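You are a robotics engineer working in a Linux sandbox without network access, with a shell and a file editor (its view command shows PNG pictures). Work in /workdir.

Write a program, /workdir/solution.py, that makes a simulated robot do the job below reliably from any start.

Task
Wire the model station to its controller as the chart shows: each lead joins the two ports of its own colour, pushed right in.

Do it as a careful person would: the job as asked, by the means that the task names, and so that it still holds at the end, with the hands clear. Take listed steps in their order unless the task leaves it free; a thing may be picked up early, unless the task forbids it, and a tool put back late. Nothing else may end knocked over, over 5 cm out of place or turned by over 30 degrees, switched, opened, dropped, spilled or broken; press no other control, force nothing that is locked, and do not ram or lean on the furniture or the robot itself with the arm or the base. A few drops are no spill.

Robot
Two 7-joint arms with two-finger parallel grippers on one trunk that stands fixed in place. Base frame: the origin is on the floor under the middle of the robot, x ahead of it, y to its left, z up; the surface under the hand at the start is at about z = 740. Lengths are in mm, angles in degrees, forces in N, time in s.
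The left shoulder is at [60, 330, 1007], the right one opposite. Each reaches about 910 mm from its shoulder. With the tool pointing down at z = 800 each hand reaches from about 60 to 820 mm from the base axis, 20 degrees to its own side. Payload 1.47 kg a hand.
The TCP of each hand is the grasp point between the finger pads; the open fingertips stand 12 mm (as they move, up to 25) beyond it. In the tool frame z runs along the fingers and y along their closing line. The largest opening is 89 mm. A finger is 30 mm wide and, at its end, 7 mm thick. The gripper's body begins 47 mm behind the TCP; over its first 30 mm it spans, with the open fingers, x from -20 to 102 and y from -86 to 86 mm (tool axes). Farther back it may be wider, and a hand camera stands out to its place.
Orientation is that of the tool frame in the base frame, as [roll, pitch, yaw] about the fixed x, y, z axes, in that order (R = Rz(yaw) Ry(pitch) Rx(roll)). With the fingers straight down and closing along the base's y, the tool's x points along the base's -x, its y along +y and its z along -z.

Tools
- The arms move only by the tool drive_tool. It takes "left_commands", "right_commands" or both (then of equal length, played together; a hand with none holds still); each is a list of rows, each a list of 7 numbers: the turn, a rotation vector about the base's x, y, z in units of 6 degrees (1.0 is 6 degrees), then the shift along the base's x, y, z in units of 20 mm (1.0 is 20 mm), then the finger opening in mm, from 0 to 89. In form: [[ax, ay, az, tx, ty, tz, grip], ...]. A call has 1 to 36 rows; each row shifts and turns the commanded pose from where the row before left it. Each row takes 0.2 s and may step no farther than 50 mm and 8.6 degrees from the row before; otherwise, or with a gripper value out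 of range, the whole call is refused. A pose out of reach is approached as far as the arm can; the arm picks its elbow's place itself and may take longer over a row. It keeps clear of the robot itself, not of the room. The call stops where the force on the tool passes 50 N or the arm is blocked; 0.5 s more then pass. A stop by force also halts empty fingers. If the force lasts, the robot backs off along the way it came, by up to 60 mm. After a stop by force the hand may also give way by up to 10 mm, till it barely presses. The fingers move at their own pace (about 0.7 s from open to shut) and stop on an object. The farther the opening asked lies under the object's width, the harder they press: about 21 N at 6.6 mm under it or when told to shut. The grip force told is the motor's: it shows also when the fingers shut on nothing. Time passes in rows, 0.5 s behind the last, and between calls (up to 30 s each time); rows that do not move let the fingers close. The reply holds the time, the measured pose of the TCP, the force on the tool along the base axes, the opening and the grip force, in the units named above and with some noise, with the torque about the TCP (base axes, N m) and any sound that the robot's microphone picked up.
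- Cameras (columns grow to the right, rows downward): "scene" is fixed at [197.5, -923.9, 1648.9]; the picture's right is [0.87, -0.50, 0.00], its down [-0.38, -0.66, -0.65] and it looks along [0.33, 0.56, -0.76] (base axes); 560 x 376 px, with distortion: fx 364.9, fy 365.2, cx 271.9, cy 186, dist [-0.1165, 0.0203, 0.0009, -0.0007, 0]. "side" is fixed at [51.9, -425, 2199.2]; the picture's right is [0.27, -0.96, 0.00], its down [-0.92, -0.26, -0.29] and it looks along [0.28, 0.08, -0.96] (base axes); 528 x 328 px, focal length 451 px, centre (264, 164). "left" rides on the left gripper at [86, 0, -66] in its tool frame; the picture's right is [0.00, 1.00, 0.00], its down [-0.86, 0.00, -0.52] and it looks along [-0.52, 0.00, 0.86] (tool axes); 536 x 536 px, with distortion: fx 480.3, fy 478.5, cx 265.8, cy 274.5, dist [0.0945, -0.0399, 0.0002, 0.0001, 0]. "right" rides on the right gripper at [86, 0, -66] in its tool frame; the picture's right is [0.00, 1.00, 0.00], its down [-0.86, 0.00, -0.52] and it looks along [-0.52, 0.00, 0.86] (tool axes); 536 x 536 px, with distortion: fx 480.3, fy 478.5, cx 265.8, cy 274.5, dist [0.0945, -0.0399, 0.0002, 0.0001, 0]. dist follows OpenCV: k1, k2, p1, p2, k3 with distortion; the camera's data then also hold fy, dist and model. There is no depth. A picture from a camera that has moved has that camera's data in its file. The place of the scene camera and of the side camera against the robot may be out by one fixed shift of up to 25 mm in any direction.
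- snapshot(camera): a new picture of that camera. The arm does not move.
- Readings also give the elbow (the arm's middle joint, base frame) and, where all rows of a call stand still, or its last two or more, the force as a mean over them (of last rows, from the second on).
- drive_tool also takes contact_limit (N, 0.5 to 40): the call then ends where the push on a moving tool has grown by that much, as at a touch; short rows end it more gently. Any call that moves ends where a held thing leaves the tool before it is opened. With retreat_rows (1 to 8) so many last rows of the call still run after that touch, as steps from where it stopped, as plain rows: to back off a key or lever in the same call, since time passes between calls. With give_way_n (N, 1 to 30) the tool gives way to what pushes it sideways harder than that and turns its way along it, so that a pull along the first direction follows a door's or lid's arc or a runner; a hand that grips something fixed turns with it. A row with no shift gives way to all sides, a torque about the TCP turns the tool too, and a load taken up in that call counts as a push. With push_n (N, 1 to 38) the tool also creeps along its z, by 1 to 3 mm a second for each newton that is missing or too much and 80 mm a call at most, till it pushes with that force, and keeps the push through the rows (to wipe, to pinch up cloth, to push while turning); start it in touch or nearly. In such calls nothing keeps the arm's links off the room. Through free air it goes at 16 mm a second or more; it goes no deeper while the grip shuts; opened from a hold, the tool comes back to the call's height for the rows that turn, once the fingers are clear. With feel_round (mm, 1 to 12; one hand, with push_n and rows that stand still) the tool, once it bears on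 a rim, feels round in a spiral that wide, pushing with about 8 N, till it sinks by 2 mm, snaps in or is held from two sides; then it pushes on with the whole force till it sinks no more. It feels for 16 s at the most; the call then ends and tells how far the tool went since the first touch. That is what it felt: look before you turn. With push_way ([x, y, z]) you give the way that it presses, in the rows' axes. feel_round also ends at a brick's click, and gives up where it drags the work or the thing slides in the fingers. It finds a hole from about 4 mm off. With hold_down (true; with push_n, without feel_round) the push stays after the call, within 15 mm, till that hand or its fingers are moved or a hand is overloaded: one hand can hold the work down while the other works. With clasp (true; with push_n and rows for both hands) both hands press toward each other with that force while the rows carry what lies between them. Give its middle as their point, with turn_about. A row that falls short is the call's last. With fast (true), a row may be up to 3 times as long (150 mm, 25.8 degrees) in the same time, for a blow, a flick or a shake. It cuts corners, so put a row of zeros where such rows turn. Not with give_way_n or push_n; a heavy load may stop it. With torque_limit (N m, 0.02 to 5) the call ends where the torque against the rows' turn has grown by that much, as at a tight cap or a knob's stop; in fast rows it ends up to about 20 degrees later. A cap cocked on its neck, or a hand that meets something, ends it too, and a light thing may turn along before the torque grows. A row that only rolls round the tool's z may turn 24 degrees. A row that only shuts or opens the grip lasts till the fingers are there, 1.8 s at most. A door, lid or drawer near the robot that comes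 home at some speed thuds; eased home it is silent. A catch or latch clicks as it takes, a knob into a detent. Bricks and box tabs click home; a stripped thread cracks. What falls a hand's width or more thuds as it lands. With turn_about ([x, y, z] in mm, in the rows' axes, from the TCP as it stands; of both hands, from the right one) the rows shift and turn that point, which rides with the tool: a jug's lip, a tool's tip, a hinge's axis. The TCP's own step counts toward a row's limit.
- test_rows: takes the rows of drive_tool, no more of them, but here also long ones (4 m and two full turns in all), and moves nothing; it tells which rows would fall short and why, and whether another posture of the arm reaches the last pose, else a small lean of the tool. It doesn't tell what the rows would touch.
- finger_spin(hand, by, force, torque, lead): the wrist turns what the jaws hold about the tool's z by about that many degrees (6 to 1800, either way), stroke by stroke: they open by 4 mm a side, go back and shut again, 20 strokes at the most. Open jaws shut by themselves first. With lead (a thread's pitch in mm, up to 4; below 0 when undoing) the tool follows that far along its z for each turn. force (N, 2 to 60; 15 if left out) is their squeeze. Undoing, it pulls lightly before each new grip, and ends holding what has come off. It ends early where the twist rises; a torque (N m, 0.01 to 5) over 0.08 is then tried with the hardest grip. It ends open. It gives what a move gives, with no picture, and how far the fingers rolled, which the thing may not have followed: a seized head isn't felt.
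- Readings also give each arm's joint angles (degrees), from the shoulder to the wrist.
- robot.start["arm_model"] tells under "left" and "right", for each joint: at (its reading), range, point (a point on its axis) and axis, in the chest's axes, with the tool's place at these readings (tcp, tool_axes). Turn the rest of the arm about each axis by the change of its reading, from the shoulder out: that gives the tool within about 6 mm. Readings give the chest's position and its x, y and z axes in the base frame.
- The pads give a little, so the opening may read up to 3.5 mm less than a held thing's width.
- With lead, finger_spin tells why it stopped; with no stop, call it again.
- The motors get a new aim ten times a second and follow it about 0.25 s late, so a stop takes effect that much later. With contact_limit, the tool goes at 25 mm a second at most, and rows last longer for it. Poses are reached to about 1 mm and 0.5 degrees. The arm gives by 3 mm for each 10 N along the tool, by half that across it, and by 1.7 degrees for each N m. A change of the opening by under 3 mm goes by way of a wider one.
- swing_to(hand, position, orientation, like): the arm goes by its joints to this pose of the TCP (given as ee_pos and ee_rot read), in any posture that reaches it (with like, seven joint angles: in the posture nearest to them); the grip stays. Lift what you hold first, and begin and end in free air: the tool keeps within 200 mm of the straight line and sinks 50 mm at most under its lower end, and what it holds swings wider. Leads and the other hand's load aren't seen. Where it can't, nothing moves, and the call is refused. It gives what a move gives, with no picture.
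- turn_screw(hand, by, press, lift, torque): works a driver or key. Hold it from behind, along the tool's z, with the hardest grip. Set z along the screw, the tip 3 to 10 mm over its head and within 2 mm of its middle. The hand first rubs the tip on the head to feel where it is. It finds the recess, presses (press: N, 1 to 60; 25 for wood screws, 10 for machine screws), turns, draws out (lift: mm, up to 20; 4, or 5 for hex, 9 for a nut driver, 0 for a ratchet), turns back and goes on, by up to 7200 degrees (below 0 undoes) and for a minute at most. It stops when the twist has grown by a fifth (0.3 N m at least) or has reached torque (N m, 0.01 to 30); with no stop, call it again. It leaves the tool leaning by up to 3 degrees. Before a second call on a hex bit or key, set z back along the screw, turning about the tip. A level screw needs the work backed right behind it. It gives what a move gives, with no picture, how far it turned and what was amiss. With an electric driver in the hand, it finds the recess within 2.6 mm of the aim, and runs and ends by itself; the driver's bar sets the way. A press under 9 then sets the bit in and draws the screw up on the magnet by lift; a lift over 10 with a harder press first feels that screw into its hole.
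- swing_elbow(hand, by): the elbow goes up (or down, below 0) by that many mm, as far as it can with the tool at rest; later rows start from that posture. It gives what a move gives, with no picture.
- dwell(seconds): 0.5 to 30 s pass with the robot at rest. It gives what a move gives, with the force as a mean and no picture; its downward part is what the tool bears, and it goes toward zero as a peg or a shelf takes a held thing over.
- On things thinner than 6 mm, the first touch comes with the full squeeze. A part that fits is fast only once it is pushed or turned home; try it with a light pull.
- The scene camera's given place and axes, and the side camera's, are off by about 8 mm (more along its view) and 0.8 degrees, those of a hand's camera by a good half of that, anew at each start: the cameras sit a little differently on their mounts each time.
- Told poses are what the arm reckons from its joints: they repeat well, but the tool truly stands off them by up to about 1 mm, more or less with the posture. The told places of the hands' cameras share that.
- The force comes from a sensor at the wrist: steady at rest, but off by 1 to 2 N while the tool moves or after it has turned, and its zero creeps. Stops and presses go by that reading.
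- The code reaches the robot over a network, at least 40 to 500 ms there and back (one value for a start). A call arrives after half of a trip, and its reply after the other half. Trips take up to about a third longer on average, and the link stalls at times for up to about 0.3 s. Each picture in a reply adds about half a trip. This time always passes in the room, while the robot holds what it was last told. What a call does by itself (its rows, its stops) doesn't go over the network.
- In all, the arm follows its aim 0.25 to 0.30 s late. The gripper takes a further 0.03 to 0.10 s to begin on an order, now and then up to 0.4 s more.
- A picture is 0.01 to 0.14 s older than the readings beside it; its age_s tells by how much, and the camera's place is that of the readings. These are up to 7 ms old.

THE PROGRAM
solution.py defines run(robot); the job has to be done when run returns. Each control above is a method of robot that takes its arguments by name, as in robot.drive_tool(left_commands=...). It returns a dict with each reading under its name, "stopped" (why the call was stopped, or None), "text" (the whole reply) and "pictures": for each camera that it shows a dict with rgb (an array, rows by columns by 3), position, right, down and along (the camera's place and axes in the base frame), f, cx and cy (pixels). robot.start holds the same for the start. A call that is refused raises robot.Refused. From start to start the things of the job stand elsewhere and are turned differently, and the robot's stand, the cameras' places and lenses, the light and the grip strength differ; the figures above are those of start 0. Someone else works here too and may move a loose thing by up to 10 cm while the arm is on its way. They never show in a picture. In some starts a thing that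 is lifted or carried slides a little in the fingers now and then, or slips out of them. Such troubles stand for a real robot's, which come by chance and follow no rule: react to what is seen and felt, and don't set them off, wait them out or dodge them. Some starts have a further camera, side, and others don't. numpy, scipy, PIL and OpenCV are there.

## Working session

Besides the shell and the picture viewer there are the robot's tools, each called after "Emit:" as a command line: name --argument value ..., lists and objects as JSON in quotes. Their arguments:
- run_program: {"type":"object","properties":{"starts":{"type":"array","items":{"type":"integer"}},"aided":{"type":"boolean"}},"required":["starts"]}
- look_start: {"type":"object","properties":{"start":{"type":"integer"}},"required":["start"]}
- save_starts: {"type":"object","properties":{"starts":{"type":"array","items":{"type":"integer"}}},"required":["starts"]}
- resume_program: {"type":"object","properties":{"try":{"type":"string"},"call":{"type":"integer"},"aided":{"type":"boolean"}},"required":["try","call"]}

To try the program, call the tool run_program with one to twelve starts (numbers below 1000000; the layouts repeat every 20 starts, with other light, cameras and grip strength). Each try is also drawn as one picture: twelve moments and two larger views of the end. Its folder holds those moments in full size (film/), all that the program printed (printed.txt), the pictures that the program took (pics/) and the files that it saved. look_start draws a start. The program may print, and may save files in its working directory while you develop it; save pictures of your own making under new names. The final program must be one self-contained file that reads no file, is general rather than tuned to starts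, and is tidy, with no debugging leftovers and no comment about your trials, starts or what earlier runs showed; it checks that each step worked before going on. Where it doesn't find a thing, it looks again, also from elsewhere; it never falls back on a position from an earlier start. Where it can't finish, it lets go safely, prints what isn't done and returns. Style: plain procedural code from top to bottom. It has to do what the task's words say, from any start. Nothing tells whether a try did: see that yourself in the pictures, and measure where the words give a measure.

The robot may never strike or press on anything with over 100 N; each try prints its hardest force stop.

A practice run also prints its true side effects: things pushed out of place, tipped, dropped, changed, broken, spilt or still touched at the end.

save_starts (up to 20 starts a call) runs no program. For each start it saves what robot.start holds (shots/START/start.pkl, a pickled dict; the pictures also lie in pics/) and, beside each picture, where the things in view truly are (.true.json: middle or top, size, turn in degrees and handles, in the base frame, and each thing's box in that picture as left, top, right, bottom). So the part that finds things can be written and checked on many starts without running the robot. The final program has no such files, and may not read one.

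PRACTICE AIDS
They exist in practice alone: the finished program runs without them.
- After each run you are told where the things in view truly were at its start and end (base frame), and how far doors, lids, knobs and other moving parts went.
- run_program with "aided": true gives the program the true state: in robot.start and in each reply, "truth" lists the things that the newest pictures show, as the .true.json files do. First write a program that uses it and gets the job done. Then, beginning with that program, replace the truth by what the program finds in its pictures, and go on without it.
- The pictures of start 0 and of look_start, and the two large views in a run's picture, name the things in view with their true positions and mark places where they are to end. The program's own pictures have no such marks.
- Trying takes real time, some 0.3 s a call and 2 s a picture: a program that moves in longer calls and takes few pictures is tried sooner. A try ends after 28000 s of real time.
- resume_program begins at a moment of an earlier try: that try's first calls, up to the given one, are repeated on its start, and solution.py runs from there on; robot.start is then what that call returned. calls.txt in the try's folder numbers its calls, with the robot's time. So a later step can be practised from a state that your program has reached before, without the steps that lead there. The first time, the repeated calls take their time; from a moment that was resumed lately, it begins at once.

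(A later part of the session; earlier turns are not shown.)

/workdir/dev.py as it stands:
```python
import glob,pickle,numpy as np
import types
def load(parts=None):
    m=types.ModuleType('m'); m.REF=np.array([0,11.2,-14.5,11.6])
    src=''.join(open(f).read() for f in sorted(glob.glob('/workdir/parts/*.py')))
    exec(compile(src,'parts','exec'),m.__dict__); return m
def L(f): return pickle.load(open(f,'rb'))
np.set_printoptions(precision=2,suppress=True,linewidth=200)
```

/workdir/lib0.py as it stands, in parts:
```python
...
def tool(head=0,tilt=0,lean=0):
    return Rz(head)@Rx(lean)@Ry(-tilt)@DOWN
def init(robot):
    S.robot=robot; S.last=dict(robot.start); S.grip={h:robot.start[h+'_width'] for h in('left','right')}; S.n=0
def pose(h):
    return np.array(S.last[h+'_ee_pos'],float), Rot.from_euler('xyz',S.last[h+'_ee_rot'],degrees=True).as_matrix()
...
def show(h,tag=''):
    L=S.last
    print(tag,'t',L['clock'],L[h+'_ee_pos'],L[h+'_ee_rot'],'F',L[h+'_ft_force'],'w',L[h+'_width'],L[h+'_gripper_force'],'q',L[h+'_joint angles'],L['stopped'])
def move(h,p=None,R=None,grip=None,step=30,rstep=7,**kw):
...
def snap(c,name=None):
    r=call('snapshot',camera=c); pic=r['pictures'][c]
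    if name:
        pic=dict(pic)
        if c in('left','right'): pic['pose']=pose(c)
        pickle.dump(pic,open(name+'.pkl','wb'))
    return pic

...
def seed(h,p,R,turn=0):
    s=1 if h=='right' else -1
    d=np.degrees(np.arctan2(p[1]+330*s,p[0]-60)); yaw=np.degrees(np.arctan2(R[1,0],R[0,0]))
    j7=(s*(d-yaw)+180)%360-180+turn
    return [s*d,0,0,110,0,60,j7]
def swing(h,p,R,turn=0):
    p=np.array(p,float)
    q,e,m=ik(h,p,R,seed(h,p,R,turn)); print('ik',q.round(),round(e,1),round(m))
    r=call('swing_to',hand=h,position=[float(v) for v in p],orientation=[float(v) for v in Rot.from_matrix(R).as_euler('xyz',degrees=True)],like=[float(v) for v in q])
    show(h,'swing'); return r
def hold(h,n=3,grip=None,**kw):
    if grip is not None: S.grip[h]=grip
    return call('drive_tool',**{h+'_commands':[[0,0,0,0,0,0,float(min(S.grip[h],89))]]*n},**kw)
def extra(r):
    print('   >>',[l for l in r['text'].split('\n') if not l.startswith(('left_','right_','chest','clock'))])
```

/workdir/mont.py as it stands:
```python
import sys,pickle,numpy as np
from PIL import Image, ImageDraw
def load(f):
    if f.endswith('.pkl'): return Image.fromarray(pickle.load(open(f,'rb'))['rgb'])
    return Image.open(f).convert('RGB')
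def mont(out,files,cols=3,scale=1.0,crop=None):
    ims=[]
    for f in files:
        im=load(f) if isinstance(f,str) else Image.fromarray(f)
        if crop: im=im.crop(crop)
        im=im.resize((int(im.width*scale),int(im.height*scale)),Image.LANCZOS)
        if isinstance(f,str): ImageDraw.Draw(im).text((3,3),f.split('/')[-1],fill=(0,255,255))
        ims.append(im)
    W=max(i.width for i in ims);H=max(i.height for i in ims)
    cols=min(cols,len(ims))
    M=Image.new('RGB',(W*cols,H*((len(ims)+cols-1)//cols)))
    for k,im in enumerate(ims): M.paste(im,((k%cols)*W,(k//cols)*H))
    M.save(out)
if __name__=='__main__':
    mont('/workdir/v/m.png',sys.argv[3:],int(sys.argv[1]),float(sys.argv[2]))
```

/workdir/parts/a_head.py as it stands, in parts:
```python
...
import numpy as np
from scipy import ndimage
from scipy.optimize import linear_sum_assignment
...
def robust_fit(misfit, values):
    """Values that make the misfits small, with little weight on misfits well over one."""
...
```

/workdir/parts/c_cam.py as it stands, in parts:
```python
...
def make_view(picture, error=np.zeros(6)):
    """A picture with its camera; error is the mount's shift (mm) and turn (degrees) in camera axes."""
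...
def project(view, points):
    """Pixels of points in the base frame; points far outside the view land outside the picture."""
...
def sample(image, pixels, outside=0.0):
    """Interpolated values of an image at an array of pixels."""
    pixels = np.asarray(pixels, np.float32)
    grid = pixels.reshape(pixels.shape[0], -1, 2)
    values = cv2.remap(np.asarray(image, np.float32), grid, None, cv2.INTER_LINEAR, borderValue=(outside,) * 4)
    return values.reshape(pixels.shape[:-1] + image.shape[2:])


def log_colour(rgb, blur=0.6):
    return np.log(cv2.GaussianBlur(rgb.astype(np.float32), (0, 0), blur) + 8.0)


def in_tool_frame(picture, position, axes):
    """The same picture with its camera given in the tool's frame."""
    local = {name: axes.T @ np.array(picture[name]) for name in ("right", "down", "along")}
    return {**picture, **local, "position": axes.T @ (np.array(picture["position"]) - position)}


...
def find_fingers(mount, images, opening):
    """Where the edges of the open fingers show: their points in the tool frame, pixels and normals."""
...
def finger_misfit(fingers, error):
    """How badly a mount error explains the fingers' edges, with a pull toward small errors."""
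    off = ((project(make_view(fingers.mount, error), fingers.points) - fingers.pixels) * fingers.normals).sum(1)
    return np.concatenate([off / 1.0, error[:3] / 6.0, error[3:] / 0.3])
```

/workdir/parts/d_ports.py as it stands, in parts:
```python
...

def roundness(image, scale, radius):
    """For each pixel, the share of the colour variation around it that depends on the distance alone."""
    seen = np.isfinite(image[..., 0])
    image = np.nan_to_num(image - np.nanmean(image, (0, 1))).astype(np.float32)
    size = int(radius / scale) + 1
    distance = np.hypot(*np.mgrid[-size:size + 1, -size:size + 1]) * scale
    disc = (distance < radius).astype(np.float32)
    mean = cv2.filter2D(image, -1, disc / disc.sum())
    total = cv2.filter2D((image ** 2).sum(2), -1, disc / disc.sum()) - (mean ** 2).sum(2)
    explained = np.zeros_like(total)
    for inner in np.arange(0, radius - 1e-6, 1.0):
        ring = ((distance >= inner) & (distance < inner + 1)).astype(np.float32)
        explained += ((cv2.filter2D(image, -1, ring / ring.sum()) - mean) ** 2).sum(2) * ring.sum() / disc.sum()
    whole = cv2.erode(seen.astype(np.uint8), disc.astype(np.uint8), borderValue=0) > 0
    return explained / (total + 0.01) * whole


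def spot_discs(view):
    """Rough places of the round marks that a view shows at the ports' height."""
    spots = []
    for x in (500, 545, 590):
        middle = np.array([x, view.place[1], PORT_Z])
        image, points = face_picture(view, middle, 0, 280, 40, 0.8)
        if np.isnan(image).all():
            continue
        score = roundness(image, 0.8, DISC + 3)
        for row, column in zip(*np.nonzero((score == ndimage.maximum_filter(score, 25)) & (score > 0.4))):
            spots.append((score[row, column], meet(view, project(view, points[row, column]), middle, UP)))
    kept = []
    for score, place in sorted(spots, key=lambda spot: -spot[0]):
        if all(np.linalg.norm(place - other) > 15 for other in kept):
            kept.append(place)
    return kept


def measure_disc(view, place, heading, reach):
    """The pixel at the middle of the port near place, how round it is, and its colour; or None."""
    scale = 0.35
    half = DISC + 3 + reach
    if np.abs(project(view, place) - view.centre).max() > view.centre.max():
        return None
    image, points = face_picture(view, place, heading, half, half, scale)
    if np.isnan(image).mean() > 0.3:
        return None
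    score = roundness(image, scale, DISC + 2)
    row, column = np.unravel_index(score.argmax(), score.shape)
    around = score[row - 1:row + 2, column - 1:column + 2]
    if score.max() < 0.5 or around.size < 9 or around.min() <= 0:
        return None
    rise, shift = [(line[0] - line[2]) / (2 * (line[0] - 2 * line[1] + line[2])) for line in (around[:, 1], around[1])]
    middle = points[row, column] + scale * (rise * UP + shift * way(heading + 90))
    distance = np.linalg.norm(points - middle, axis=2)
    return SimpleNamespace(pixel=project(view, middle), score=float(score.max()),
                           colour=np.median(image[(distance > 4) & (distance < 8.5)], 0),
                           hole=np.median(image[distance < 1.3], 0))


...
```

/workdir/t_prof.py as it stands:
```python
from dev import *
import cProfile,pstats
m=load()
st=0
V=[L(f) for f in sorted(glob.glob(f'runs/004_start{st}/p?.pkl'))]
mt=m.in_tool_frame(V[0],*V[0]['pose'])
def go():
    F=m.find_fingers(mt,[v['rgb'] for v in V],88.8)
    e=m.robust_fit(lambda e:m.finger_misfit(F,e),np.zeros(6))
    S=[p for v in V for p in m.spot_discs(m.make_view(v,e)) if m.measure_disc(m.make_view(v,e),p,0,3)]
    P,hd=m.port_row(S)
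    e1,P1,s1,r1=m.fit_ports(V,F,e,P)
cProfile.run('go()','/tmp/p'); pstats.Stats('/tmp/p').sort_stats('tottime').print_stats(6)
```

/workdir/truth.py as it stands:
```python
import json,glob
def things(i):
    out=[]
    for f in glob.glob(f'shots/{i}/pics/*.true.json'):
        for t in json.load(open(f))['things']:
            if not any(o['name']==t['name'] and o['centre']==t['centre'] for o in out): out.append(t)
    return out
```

```bash
cd /workdir; python3 - <<'E'
s=open('parts/d_ports.py').read()
a=s.index('def roundness'); b=s.index('def spot_discs')
s=s[:a]+'''def roundness(image, scale, radius):
    """For each pixel, the share of the colour variation around it that depends on the distance alone."""
    unseen = np.isnan(image[..., 0])
    layers = np.nan_to_num(image - np.nanmean(image, (0, 1))).transpose(2, 0, 1)
    layers = np.concatenate([layers, (layers ** 2).sum(0, keepdims=True), unseen[None]]).astype(np.float32)
    size = int(radius / scale) + 1
    distance = np.hypot(*np.mgrid[-size:size + 1, -size:size + 1]) * scale
    rings = np.array([np.floor(distance) == inner for inner in range(int(radius))], np.float32)
    shares = rings.sum((1, 2)) / rings.sum()
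    means = correlate(layers, rings / rings.sum((1, 2), keepdims=True))
    mean = np.tensordot(shares, means, 1)
    explained = np.tensordot(shares, ((means[:, :3] - mean[:3]) ** 2).sum(1), 1)
    score = explained / (mean[3] - (mean[:3] ** 2).sum(0) + 0.01) * (mean[4] < 0.001)
    return np.pad(score[size:-size, size:-size], size)


'''+s[b:]
s=s.replace('scale = 0.35','scale = 0.5').replace('280, 40, 0.8)','280, 45, 1.0)').replace('roundness(image, 0.8,','roundness(image, 1.0,').replace('maximum_filter(score, 25)','maximum_filter(score, 21)')
open('parts/d_ports.py','w').write(s)
s=open('parts/a_head.py').read()
s=s.replace("from scipy import ndimage","from scipy import fft, ndimage")
s+='''
def correlate(layers, kernels):
    """Every square kernel slid over every layer; the layers wrap round at their borders."""
    height, width = layers.shape[-2:]
    shape = (fft.next_fast_len(height, True), fft.next_fast_len(width, True))
    spectra = fft.rfft2(layers, shape)[None] * np.conj(fft.rfft2(kernels, shape))[:, None]
    half = kernels.shape[-1] // 2
    return np.roll(fft.irfft2(spectra, shape), (half, half), (2, 3))[..., :height, :width]

'''
open('parts/a_head.py','w').write(s)
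E
python3 t_prof.py | tail -9; time timeout 500 python3 -u t_ports.py | grep -v '   z'
```

```text
   ncalls  tottime  percall  cumtime  percall filename:lineno(function)
     1551    1.157    0.001    1.336    0.001 parts:76(project)
       93    0.610    0.007    0.610    0.007 {built-in method scipy.fft._pocketfft.pypocketfft.c2r}
       95    0.217    0.002    0.217    0.002 {GaussianBlur}
        1    0.206    0.206    1.500    1.500 parts:136(find_fingers)
     7820    0.146    0.000    0.146    0.000 {method 'reduce' of 'numpy.ufunc' objects}
       93    0.138    0.001    1.358    0.015 parts:183(roundness)


0 12 hd 1.9 t 6 fing [-1.28  1.08  5.43 -0.05  0.03 -0.13]
   far [-1.39  1.08  5.44 -0.06  0.08 -0.14] 18 rms 0.23 dP [ 0.25 -1.15  0.59] [0.75 1.43 1.09]
   all [-2.08  1.32  5.35  0.09  0.39 -0.15] 36 rms 0.32 dP [0. 0. 0.] [0. 0. 0.]
   nofing [-4.24  1.15  4.7  -0.03  0.38 -0.08] 36 rms 0.27 dP [-0.12 -2.24  0.71] [0.3  2.27 0.87]
[ 512.23 -405.48  779.95]
2 12 hd 2.8 t 5 fing [ 2.86  0.81  1.18 -0.05  0.16  0.04]
   far [ 2.31  0.79  1.16 -0.06  0.39 -0.02] 19 rms 0.09 dP [-1.13 -0.89 -0.68] [1.26 0.98 1.11]
   all [ 1.78  0.21  1.36 -0.4   0.64 -0.01] 36 rms 0.18 dP [0. 0. 0.] [0. 0. 0.]
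   nofing [ 2.8  -0.04  2.42 -0.18  0.6   0.01] 36 rms 0.13 dP [-0.24  0.8  -1.61] [0.34 0.83 1.91]
4 12 hd -0.7 t 5 fing [-6.21 -4.02 -4.33 -0.01 -0.02 -0.01]
   far [-5.33 -4.04 -4.39 -0.01 -0.37  0.11] 18 rms 0.19 dP [-0.67 -1.96 -0.25] [1.17 2.15 1.09]
   all [-6.52 -4.32 -4.17 -0.17  0.16  0.14] 38 rms 0.31 dP [0. 0. 0.] [0. 0. 0.]
   nofing [-6.52 -4.71 -2.3  -0.03  0.17  0.29] 38 rms 0.16 dP [ 0.72  0.11 -2.1 ] [0.79 0.24 2.2 ]
5 12 hd 0.7 t 6 fing [ 5.74 -7.57  6.3   0.08  0.05 -0.05]
   far [ 5.68 -7.49  6.35  0.09  0.06 -0.14] 20 rms 0.23 dP [0.04 0.03 0.18] [0.24 0.23 0.52]
   all [ 5.69 -7.4   6.32  0.13  0.05 -0.16] 37 rms 0.24 dP [0. 0. 0.] [0. 0. 0.]
   nofing [ 4.89 -6.46  4.96 -0.03  0.06 -0.16] 37 rms 0.24 dP [ 0.17 -0.74  2.19] [0.22 0.76 2.28]
7 12 hd 0.6 t 6 fing [-0.65  2.53  1.46  0.05  0.02 -0.21]
   far [-0.65  2.52  1.46  0.04  0.03 -0.2 ] 20 rms 0.17 dP [ 0.66 -1.08  0.5 ] [1.15 1.18 1.27]
   all [-1.26  2.86  1.34  0.24  0.3  -0.2 ] 37 rms 0.24 dP [0. 0. 0.] [0. 0. 0.]
   nofing [-1.68  3.   -0.04  0.1   0.27 -0.13] 37 rms 0.21 dP [-0.41 -0.61  1.5 ] [0.52 0.65 1.55]
14 12 hd -2.0 t 8 fing [ 2.13  3.6   0.88 -0.04  0.02 -0.26]
   far [ 1.96  3.6   0.88 -0.04  0.09 -0.28] 19 rms 0.05 dP [-0.77 -0.02 -0.63] [1.21 0.52 1.2 ]
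   all [ 2.    3.16  1.05 -0.29  0.08 -0.27] 35 rms 0.20 dP [0. 0. 0.] [0. 0. 0.]
   nofing [ 2.22  3.04  2.34 -0.15  0.11 -0.25] 35 rms 0.19 dP [ 0.38  0.41 -1.43] [0.46 0.46 1.47]
18 12 hd -0.7 t 7 fing [-0.84 -2.37  3.98 -0.02  0.01  0.05]
   far [-0.93 -2.38  3.98 -0.02  0.04  0.04] 23 rms 0.10 dP [-0.14 -0.4  -0.05] [0.43 0.68 0.34]
   all [-1.11 -2.43  3.99 -0.05  0.12  0.02] 42 rms 0.18 dP [0. 0. 0.] [0. 0. 0.]
   nofing [-0.28 -2.95  3.55 -0.07  0.08  0.02] 42 rms 0.16 dP [-0.62  0.53 -0.01] [0.67 0.61 0.08]
19 12 hd -0.8 t 6 fing [-2.04  0.02  5.55 -0.01 -0.06 -0.13]
   far [-1.86  0.01  5.55 -0.01 -0.13 -0.11] 19 rms 0.05 dP [ 0.29  0.12 -0.06] [0.53 0.26 0.53]
   all [-1.77  0.09  5.5   0.04 -0.17 -0.1 ] 36 rms 0.21 dP [0. 0. 0.] [0. 0. 0.]
   nofing [-0.73  0.79  4.45  0.05 -0.23 -0.1 ] 36 rms 0.17 dP [-0.44  0.69  1.15] [0.48 0.74 1.3 ]
real	0m58.961s
user	1m16.626s
sys	0m6.934s
```

```bash
cd /workdir; cat > t_col.py <<'E'
from dev import *
from truth import things
m=load()
import cv2
ports=L('ports.pkl')
def ch(c): return np.array([c[0]-c[1],c[1]-c[2],np.mean(c)])
for st in (0,2,4,5,7,14,18,19):
    e,P,discs=ports[st]
    out=[]
    for f in sorted(glob.glob(f'runs/004_start{st}/[pt]?.pkl')):
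        v=m.make_view(L(f),e); lc=m.log_colour(v.rgb)
        g=np.stack(np.meshgrid(np.arange(270,460,5.),np.arange(-750,150,5.),[740.]),-1).reshape(-1,1,3)
        c=m.sample(lc,m.project(v,g),np.nan).reshape(-1,3); c=c[np.isfinite(c[:,0])]
        if len(c)>50: out.append(ch(np.median(c,0)))
    out=np.array(out); print(st,'table',out.mean(0),out.std(0))
    t=out.mean(0)
    cols=[ch(np.median([r[k].colour for r in discs[:5] if r[k]],0))-t for k in range(12)]
    print('   ctl',' '.join('%5.2f,%5.2f,%5.2f |'%tuple(c) for c in cols[:6]))
    print('   sta',' '.join('%5.2f,%5.2f,%5.2f |'%tuple(cols[k]) for k in (7,6,9,8,11,10)))
E
python3 t_col.py
cat > t_col2.py <<'E'
from dev import *
from truth import things
m=load()
def ch(c): return np.array([c[0]-c[1],c[1]-c[2],np.mean(c)])
R={}
for st in range(20):
    s=L(f'shots/{st}/start.pkl')
    for h in m.HANDS:
        Rm=m.Rotation.from_euler('xyz',s[h+'_ee_rot'],degrees=True).as_matrix()
        mt=m.in_tool_frame(s['pictures'][h],np.array(s[h+'_ee_pos']),Rm)
        F=m.find_fingers(mt,[mt['rgb']],88.8); e=m.robust_fit(lambda e:m.finger_misfit(F,e),np.zeros(6))
        v=m.make_view(s['pictures'][h],e); lc=m.log_colour(v.rgb)
        for t in things(st):
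            if 'plug' not in t['name']: continue
            c=np.array(t['centre']); px=m.project(v,c)
            if not(20<px[0]<515 and 20<px[1]<515) or (px[1]>330 and abs(px[0]-268)>150): continue
            a=np.linspace(0,6.28,40); ring=c+28*np.c_[np.cos(a),np.sin(a),0*a]
            tb=np.nanmedian(m.sample(lc,m.project(v,ring)[:,None],np.nan)[:,0],0)
            R.setdefault(t['name'],[]).append(ch(m.sample(lc,px[None,None])[0,0]-tb))
for k,v in R.items(): print(k,len(v),*np.percentile(v,[3,50,97],axis=0))
E
python3 t_col2.py
```

```text
0 table [0.15 0.23 4.89] [0.01 0.01 0.07]
   ctl  0.81, 0.02,-0.87 | -0.01,-0.06,-1.16 |  0.10, 0.88,-0.45 | -0.61, 0.36,-0.85 | -0.07,-0.15, 0.01 | -0.34,-0.69,-0.72 |
   sta  0.86, 0.06,-1.04 |  0.03,-0.01,-1.35 |  0.12, 1.02,-0.75 | -0.60, 0.39,-1.01 | -0.04,-0.12,-0.33 | -0.33,-0.67,-0.93 |
2 table [0.2  0.29 5.24] [0.01 0.01 0.05]
   ctl  0.81,-0.01,-0.97 |  0.01,-0.04,-1.24 |  0.12, 0.95,-0.64 | -0.60, 0.40,-0.89 | -0.06,-0.12,-0.06 | -0.31,-0.64,-0.70 |
   sta  0.89, 0.07,-0.93 |  0.02, 0.01,-1.29 |  0.13, 1.05,-0.62 | -0.61, 0.42,-0.92 | -0.07,-0.13, 0.04 | -0.30,-0.61,-0.76 |
4 table [0.23 0.29 4.84] [0.01 0.01 0.06]
   ctl  0.81, 0.03,-0.84 | -0.00,-0.03,-1.19 |  0.09, 1.09,-0.54 | -0.70, 0.39,-0.79 | -0.10,-0.17, 0.13 | -0.37,-0.69,-0.68 |
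   sta  0.92, 0.04,-0.86 | -0.00,-0.04,-1.27 |  0.11, 1.23,-0.73 | -0.73, 0.42,-0.91 | -0.07,-0.15,-0.16 | -0.41,-0.72,-0.87 |
5 table [0.2  0.28 5.03] [0.01 0.01 0.08]
   ctl  0.81,-0.03,-0.95 | -0.01,-0.08,-1.23 |  0.11, 0.95,-0.61 | -0.59, 0.40,-0.99 | -0.04,-0.14,-0.08 | -0.34,-0.68,-0.78 |
   sta  0.88, 0.06,-0.93 |  0.02,-0.03,-1.22 |  0.14, 1.01,-0.67 | -0.64, 0.40,-0.91 | -0.06,-0.15,-0.08 | -0.36,-0.72,-0.73 |
7 table [0.19 0.25 5.09] [0.01 0.02 0.04]
   ctl  0.80, 0.07,-1.01 |  0.02,-0.01,-1.25 |  0.12, 1.10,-0.66 | -0.64, 0.41,-0.91 | -0.07,-0.14,-0.03 | -0.36,-0.69,-0.73 |
   sta  0.87, 0.05,-0.91 |  0.02,-0.01,-1.31 |  0.13, 0.99,-0.69 | -0.62, 0.40,-0.89 | -0.07,-0.13,-0.10 | -0.31,-0.62,-0.85 |
14 table [0.18 0.27 5.11] [0.01 0.02 0.02]
   ctl  0.81, 0.03,-1.01 |  0.01,-0.02,-1.26 |  0.14, 0.96,-0.67 | -0.55, 0.38,-0.96 | -0.04,-0.11,-0.14 | -0.31,-0.64,-0.78 |
   sta  0.83, 0.07,-0.98 |  0.01,-0.02,-1.23 |  0.15, 1.11,-0.74 | -0.64, 0.43,-0.96 | -0.04,-0.12,-0.17 | -0.37,-0.71,-0.78 |
18 table [0.22 0.34 4.93] [0.   0.01 0.06]
   ctl  0.88, 0.04,-0.99 | -0.01,-0.07,-1.28 |  0.10, 1.00,-0.58 | -0.71, 0.37,-0.81 | -0.08,-0.17, 0.01 | -0.39,-0.72,-0.72 |
   sta  0.91, 0.05,-0.92 |  0.01,-0.04,-1.21 |  0.12, 1.19,-0.66 | -0.73, 0.44,-0.91 | -0.08,-0.17,-0.01 | -0.42,-0.76,-0.68 |
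19 table [0.21 0.34 4.92] [0.01 0.01 0.07]
   ctl  0.85, 0.04,-0.97 | -0.00,-0.04,-1.31 |  0.12, 1.00,-0.60 | -0.66, 0.36,-0.87 | -0.08,-0.16, 0.07 | -0.34,-0.67,-0.74 |
   sta  0.89, 0.07,-0.95 |  0.02,-0.02,-1.29 |  0.13, 1.15,-0.62 | -0.70, 0.41,-0.77 | -0.05,-0.13,-0.11 | -0.36,-0.70,-0.75 |
yellow plug 42 [-0.01  0.74 -0.42] [ 0.01  0.94 -0.07] [0.05 1.16 0.04]
white plug 45 [-0.2  -0.28  0.33] [-0.16 -0.25  0.42] [-0.14 -0.22  0.48]
black plug 39 [-0.19 -0.34 -1.01] [-0.15 -0.29 -0.82] [-0.11 -0.23 -0.59]
blue plug 16 [-0.63 -0.86 -0.42] [-0.49 -0.78 -0.2 ] [-0.45 -0.74 -0.1 ]
green plug 5 [-0.96  0.24 -0.47] [-0.89  0.25 -0.41] [-0.73  0.3  -0.36]
red plug 1 [ 0.53 -0.24 -0.09] [ 0.53 -0.24 -0.09] [ 0.53 -0.24 -0.09]
```

```bash
cd /workdir
cat > solution.py <<'E'
import sys,os,time
sys.path.insert(0,'/workdir')
from lib0 import *
def pick(h,c,a):
    u=np.array([np.cos(np.radians(a)),np.sin(np.radians(a)),0]); c=np.array([*c,746.])-7*u; R=tool(a)
    swing(h,[c[0],c[1],880],R,360*(seed(h,c,R)[6]<-100)); move(h,[c[0],c[1],790],R,grip=30); move(h,[c[0],c[1],766.5],R,step=10)
    hold(h,1,grip=0); show(h,'shut'); move(h,[c[0],c[1],850],R,step=15)
def insert(h,x,y,tag,a0):
    move(h,[x-70,y,850],tool(25 if y>-450 else 0),step=20,rstep=5); show(h,'carry')
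    swing(h,[x-45,y,840],tool(1.9),360*(seed(h,[x-45,y,840],tool(1.9))[6]<0))
    move(h,[x-40,y,801],tool(1.9),step=15); show(h); snap('scene',tag+'s')
    r=hold(h,3,push_n=12,push_way=[1,0,0],feel_round=5); show(h,'feel'); extra(r)
    r=move(h,pose(h)[0]-[3,0,0],step=1); show(h,'pull'); extra(r)
    r=move(h,pose(h)[0]+[2,0,0],step=1); show(h,'back')
    if tag=='b':
        r=hold(h,4,push_n=12,push_way=[1,0,0]); show(h,'push12')
        r=move(h,pose(h)[0]-[6,0,0],step=2); show(h,'ease')
    hold(h,1,grip=24); show(h,'open')
    move(h,pose(h)[0]+[0,0,60],step=15); show(h,'up'); snap(h,tag)
def run(robot):
    sys.stdout=open('log.txt','w')
    init(robot); h='right'
    A=abs(robot.start['pictures']['scene']['f']-364.9)<0.1
    pl=[((378,-129),96),((418.5,-126),94)]
    if not A: pl=pl[::-1]
    pick(h,*pl[0]); insert(h,512.2,-405.5,'a',0)
    swing(h,[330,-330,1080],tool(90)); snap(h,'mid')
    pick(h,*pl[1]); insert(h,524.3,-771.2,'b',0)
    swing(h,[400,-760,1100],tool(90)); snap(h,'end')
    swing(h,[250,-560,1080],tool(0))
    h='left'; R=tool(-18)
    swing(h,[480,161,880],tool(162)); snap(h,'l0'); R=tool(72)
    swing(h,[480,161,880],R); move(h,[480,161,790],R,grip=24); snap(h,'l1')
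    r=move(h,[480,161,760],R,step=3,contact_limit=4); show(h,'touch'); move(h,pose(h)[0]+[0,0,0.7]); hold(h,1,grip=0); show(h,'shut')
    move(h,[520,150,900],R,step=15); snap('scene','l2'); move(h,[600,130,1040],R,step=15); snap('scene','l3'); show(h)
    move(h,[380,0,1040],tool(170),step=15,rstep=5); snap('scene','l4'); show(h)
    move(h,[380,-100,950],step=15); move(h,[380,-240,770],step=15); show(h); hold(h,1,grip=24); move(h,[380,-240,900]);
    swing(h,[330,20,1080],tool(-90)); snap(h,'l5')
    sys.stdout.close(); sys.stdout=sys.__stdout__
E
```

```text
(no output)
```

Emit:
run_program --starts '[0,20]'

```text
start 0: the program ran to its end; ended at 118 s after 57 calls; force stops 0; side effects: none; picture: runs/005_start0/film.png
truly, at the start (base frame, mm): yellow lead middle [714.0, -52.0, 743.0]; yellow plug middle [864.0, -40.0, 746.0], turned 82.0 degrees; yellow plug middle [859.0, -79.0, 746.0], turned 82.0 degrees; red lead middle [252.0, -243.0, 742.0]; red plug middle [231.0, -94.0, 746.0], turned 175.0 degrees; red plug middle [271.0, -97.0, 746.0], turned 175.0 degrees; blue lead middle [343.0, -299.0, 742.0]; blue plug middle [305.0, -153.0, 746.0], turned -179.0 degrees; blue plug middle [345.0, -152.0, 746.0], turned -179.0 degrees; white lead middle [427.0, -272.0, 742.0]; white plug middle [378.0, -129.0, 746.0], turned -174.0 degrees; white plug middle [418.0, -125.0, 746.0], turned -174.0 degrees; black lead middle [590.0, 138.0, 742.0]; black plug middle [741.0, 124.0, 746.0], turned 72.0 degrees; black plug middle [729.0, 86.0, 746.0], turned 72.0 degrees; green lead middle [688.0, -19.0, 743.0]
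truly, at the end (base frame, mm): yellow lead middle [714.0, -52.0, 743.0]; yellow plug middle [864.0, -40.0, 746.0], turned 82.0 degrees; yellow plug middle [859.0, -79.0, 746.0], turned 82.0 degrees; red lead middle [252.0, -243.0, 742.0]; red plug middle [231.0, -94.0, 746.0], turned 175.0 degrees; red plug middle [271.0, -97.0, 746.0], turned 175.0 degrees; blue lead middle [343.0, -299.0, 743.0]; blue plug middle [305.0, -153.0, 746.0], turned -179.0 degrees; blue plug middle [344.0, -152.0, 746.0], turned 180.0 degrees; white lead middle [463.0, -595.0, 771.0]; white plug middle [501.0, -406.0, 781.0], turned 93.0 degrees; white plug middle [514.0, -772.0, 781.0], turned 93.0 degrees; black lead middle [399.0, -135.0, 743.0]; black plug middle [410.0, 20.0, 746.0], turned 136.0 degrees; black plug middle [433.0, 0.0, 746.0], turned 166.0 degrees; green lead middle [688.0, -19.0, 743.0]

start 20: the program ran to its end; ended at 116 s after 57 calls; force stops 0; side effects: none; picture: runs/005_start20/film.png
truly, at the start (base frame, mm): yellow lead middle [714.0, -52.0, 743.0]; yellow plug middle [864.0, -40.0, 746.0], turned 82.0 degrees; yellow plug middle [859.0, -80.0, 746.0], turned 82.0 degrees; red lead middle [252.0, -244.0, 742.0]; red plug middle [231.0, -94.0, 746.0], turned 175.0 degrees; red plug middle [271.0, -97.0, 746.0], turned 175.0 degrees; blue lead middle [343.0, -300.0, 742.0]; blue plug middle [305.0, -153.0, 746.0], turned -179.0 degrees; blue plug middle [345.0, -152.0, 746.0], turned -179.0 degrees; white lead middle [427.0, -272.0, 742.0]; white plug middle [378.0, -129.0, 746.0], turned -174.0 degrees; white plug middle [418.0, -125.0, 746.0], turned -174.0 degrees; black lead middle [591.0, 137.0, 742.0]; black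 plug middle [741.0, 124.0, 746.0], turned 72.0 degrees; black plug middle [729.0, 86.0, 746.0], turned 72.0 degrees; green lead middle [688.0, -19.0, 743.0]
truly, at the end (base frame, mm): yellow lead middle [714.0, -52.0, 743.0]; yellow plug middle [864.0, -40.0, 746.0], turned 82.0 degrees; yellow plug middle [859.0, -80.0, 746.0], turned 82.0 degrees; red lead middle [252.0, -244.0, 742.0]; red plug middle [231.0, -94.0, 746.0], turned 175.0 degrees; red plug middle [271.0, -97.0, 746.0], turned 175.0 degrees; blue lead middle [343.0, -300.0, 742.0]; blue plug middle [305.0, -153.0, 746.0], turned -179.0 degrees; blue plug middle [345.0, -153.0, 746.0], turned -179.0 degrees; white lead middle [456.0, -576.0, 756.0]; white plug middle [514.0, -772.0, 781.0], turned -94.0 degrees; white plug middle [501.0, -406.0, 781.0], turned 97.0 degrees; black lead middle [388.0, -138.0, 743.0]; black plug middle [377.0, 15.0, 746.0], turned 159.0 degrees; black plug middle [428.0, 0.0, 746.0], turned 169.0 degrees; green lead middle [688.0, -19.0, 743.0]
```

```bash
cd /workdir; for s in 0 20; do grep -v '^ik\|^swing' runs/005_start$s/log.txt | sed 's/ q \[.*\]//; s/"right joints allow[^"]*",*//; s/; the commanded pose.*//' | cut -c1-170; echo; done;  python3 mont.py 4 0.8 $(for s in 0 20; do for n in mid end l3 l5; do echo runs/005_start$s/$n.pkl; done; done)
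```

```text
shut t 10.2 [378.7, -135.6, 766.6] [179.8, -0.1, -83.9] F [-0.2, 0.2, -0.4] w 12.0 20.9 None
carry t 16.1 [442.2, -406.5, 849.9] [179.9, 0.0, -154.8] F [0.4, 0.2, -0.3] w 12.0 21.5 None
 t 19.2 [471.6, -405.7, 801.3] [179.9, -0.1, -178.4] F [0.2, 0.7, 0.1] w 12.0 20.6 None
feel t 25.0 [495.5, -405.9, 802.0] [-179.8, -2.7, -178.2] F [-0.5, -0.5, -0.8] w 12.0 21.1 stopped in row 3 (right hand): it sank and bears again, or is held from two sid
   >> [ 'the right tool went since the first touch: [6.5, 0.1, 1.1]', 'heard: snap', 'stopped in row 3 (right hand): it sank and bears again, or is held from two sides
pull t 26.5 [495.4, -405.9, 801.9] [-179.8, -2.4, -178.2] F [4.7, -0.7, -3.1] w 12.0 20.7 None
   >> []
back t 27.8 [495.4, -405.9, 801.9] [-179.8, -2.5, -178.1] F [2.8, 0.3, -2.0] w 12.0 20.8 None
open t 29.0 [494.5, -405.3, 802.1] [-179.8, -2.5, -178.1] F [-0.1, -0.2, -0.2] w 24.0 0.2 None
up t 30.7 [494.7, -406.6, 862.1] [-179.8, -2.4, -178.2] F [0.4, 0.0, 0.1] w 24.0 0.1 None
shut t 40.8 [418.8, -132.9, 765.8] [-179.9, -0.1, -85.7] F [0.2, -0.2, -1.1] w 12.4 20.5 None
carry t 50.1 [453.7, -770.4, 849.6] [179.8, 0.2, 179.9] F [0.1, 0.5, -0.1] w 12.4 20.8 None
 t 53.4 [484.4, -771.8, 801.1] [-179.9, -0.2, -177.8] F [0.1, 0.6, 0.2] w 12.0 20.9 None
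feel t 61.4 [506.7, -772.3, 801.1] [178.6, -2.5, -178.2] F [-1.9, 0.7, 0.4] w 12.0 20.6 stopped in row 3 (right hand): it sank and bears again, or is held from two sides
   >> [ 'the right tool went since the first touch: [6.5, -0.1, 1.0]', 'heard: snap', 'stopped in row 3 (right hand): it sank and bears again, or is held from two sides
pull t 62.8 [506.6, -772.2, 801.0] [178.7, -2.3, -178.2] F [3.5, -2.0, -1.0] w 12.0 20.6 None
   >> []
back t 64.1 [506.6, -772.2, 801.0] [178.7, -2.4, -178.2] F [2.2, -1.5, -0.6] w 12.0 20.5 None
push12 t 65.8 [507.7, -772.8, 800.4] [178.1, -3.3, -178.2] F [-13.6, 6.1, 5.3] w 12.0 20.8 None
ease t 67.2 [507.5, -772.5, 800.2] [178.6, -2.7, -178.3] F [-2.4, -0.4, -1.7] w 12.0 21.6 None
open t 68.5 [509.1, -772.0, 801.1] [178.6, -2.7, -178.3] F [-0.1, -0.1, 0.1] w 24.0 0.1 None
up t 70.2 [509.0, -772.4, 861.5] [178.6, -2.7, -178.3] F [0.0, -0.2, -0.1] w 24.0 0.1 None
touch t 90.0 [479.8, 161.5, 765.3] [-179.9, -0.1, -107.6] F [0.1, 0.3, 0.9] w 24.0 0.2 stopped in row 11 (left hand): the force on the tool changed by as much as was aske
shut t 92.3 [479.7, 161.4, 766.2] [-179.9, -0.1, -107.6] F [0.0, 0.2, -0.1] w 2.9 20.6 None
 t 98.8 [599.9, 129.6, 1039.3] [179.7, 0.0, -108.1] F [-0.1, 0.0, -0.2] w 2.9 20.7 None
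 t 104.2 [380.1, -0.1, 1039.7] [-179.9, 0.1, -10.2] F [-0.7, -0.4, 0.4] w 2.9 21.1 None
 t 111.5 [381.0, -239.2, 769.5] [-179.8, 0.3, -9.8] F [-0.5, -0.5, 1.0] w 2.9 20.9 None

shut t 10.7 [419.0, -132.7, 766.2] [-179.8, 0.1, -85.9] F [0.1, -0.3, -0.2] w 12.2 23.8 None
carry t 16.3 [442.1, -405.7, 849.9] [-179.7, 0.1, -154.8] F [0.2, -0.2, 0.1] w 11.9 23.5 None
 t 19.2 [472.5, -405.5, 801.2] [-179.8, -0.1, -178.1] F [0.1, -0.2, 0.2] w 11.9 23.9 None
feel t 24.8 [494.1, -406.3, 801.8] [-179.9, -2.7, -178.1] F [0.1, -0.3, -0.8] w 12.2 23.8 stopped in row 3 (right hand): it sank and bears again, or is held from two side
   >> [ 'the right tool went since the first touch: [6.9, 0.1, 1.0]', 'heard: snap', 'stopped in row 3 (right hand): it sank and bears again, or is held from two sides
pull t 26.2 [494.0, -406.2, 801.7] [-179.8, -2.4, -178.1] F [6.2, -0.6, -3.4] w 12.2 23.6 None
   >> []
back t 27.5 [494.0, -406.2, 801.7] [-179.8, -2.5, -178.1] F [3.1, -0.4, -1.7] w 12.2 24.1 None
open t 28.7 [493.7, -406.2, 801.6] [-179.8, -2.5, -178.1] F [0.2, 0.0, 0.0] w 24.1 0.0 None
up t 30.3 [493.0, -406.0, 861.4] [-179.8, -2.4, -178.1] F [0.5, 0.0, -0.3] w 24.1 0.0 None
shut t 40.0 [378.7, -135.7, 765.8] [180.0, 0.1, -83.9] F [0.3, -0.3, 0.1] w 11.9 23.8 None
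carry t 49.3 [455.6, -772.5, 850.1] [-179.8, 0.2, -179.7] F [0.3, 0.1, 0.2] w 12.2 24.3 None
 t 52.5 [484.1, -771.1, 800.6] [179.9, 0.0, -178.1] F [-0.1, -0.4, 0.0] w 12.2 23.7 None
feel t 58.1 [507.6, -772.1, 801.5] [179.3, -2.5, -178.5] F [-1.7, -0.3, 0.7] w 12.2 24.1 stopped in row 3 (right hand): it sank and bears again, or is held from two sides
   >> [ 'the right tool went since the first touch: [6.7, 0.1, 0.9]', 'heard: snap', 'stopped in row 3 (right hand): it sank and bears again, or is held from two sides
pull t 59.5 [507.5, -772.0, 801.4] [179.5, -2.2, -178.6] F [4.9, -3.0, -2.6] w 12.2 23.7 None
   >> []
back t 61.5 [507.5, -772.1, 801.4] [179.3, -2.4, -178.5] F [1.6, 1.1, 0.0] w 12.2 23.8 None
push12 t 63.1 [508.1, -772.5, 801.3] [178.8, -3.3, -178.5] F [-14.1, 7.7, 5.9] w 12.2 23.8 None
ease t 64.6 [507.9, -772.4, 801.1] [179.2, -2.8, -178.3] F [-3.5, 4.4, 2.2] w 12.2 24.1 None
open t 67.0 [508.8, -771.6, 801.1] [179.1, -2.8, -178.2] F [0.3, -0.1, 0.3] w 24.1 0.0 None
up t 68.6 [510.8, -772.3, 861.4] [179.4, -2.6, -178.7] F [0.2, 0.0, -0.1] w 24.1 0.1 None
touch t 87.5 [479.7, 161.1, 764.6] [-179.8, -0.2, -107.6] F [-0.3, -0.1, 0.7] w 23.4 0.3 stopped in row 10 (left hand): the force on the tool changed by as much as was as
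shut t 90.0 [479.6, 161.3, 765.5] [-179.8, -0.2, -107.6] F [-0.3, -0.3, 0.0] w 2.4 24.2 None
 t 96.3 [600.4, 129.9, 1039.3] [179.9, 0.1, -108.0] F [-0.1, -0.2, -0.3] w 2.4 23.3 None
 t 101.5 [380.0, 0.2, 1040.5] [-179.7, 0.2, -9.8] F [-1.3, -2.3, -0.9] w 2.1 23.5 None
 t 109.2 [381.0, -238.8, 770.0] [-179.6, 0.0, -10.1] F [-1.6, -1.9, -0.4] w 2.4 24.3 None
```

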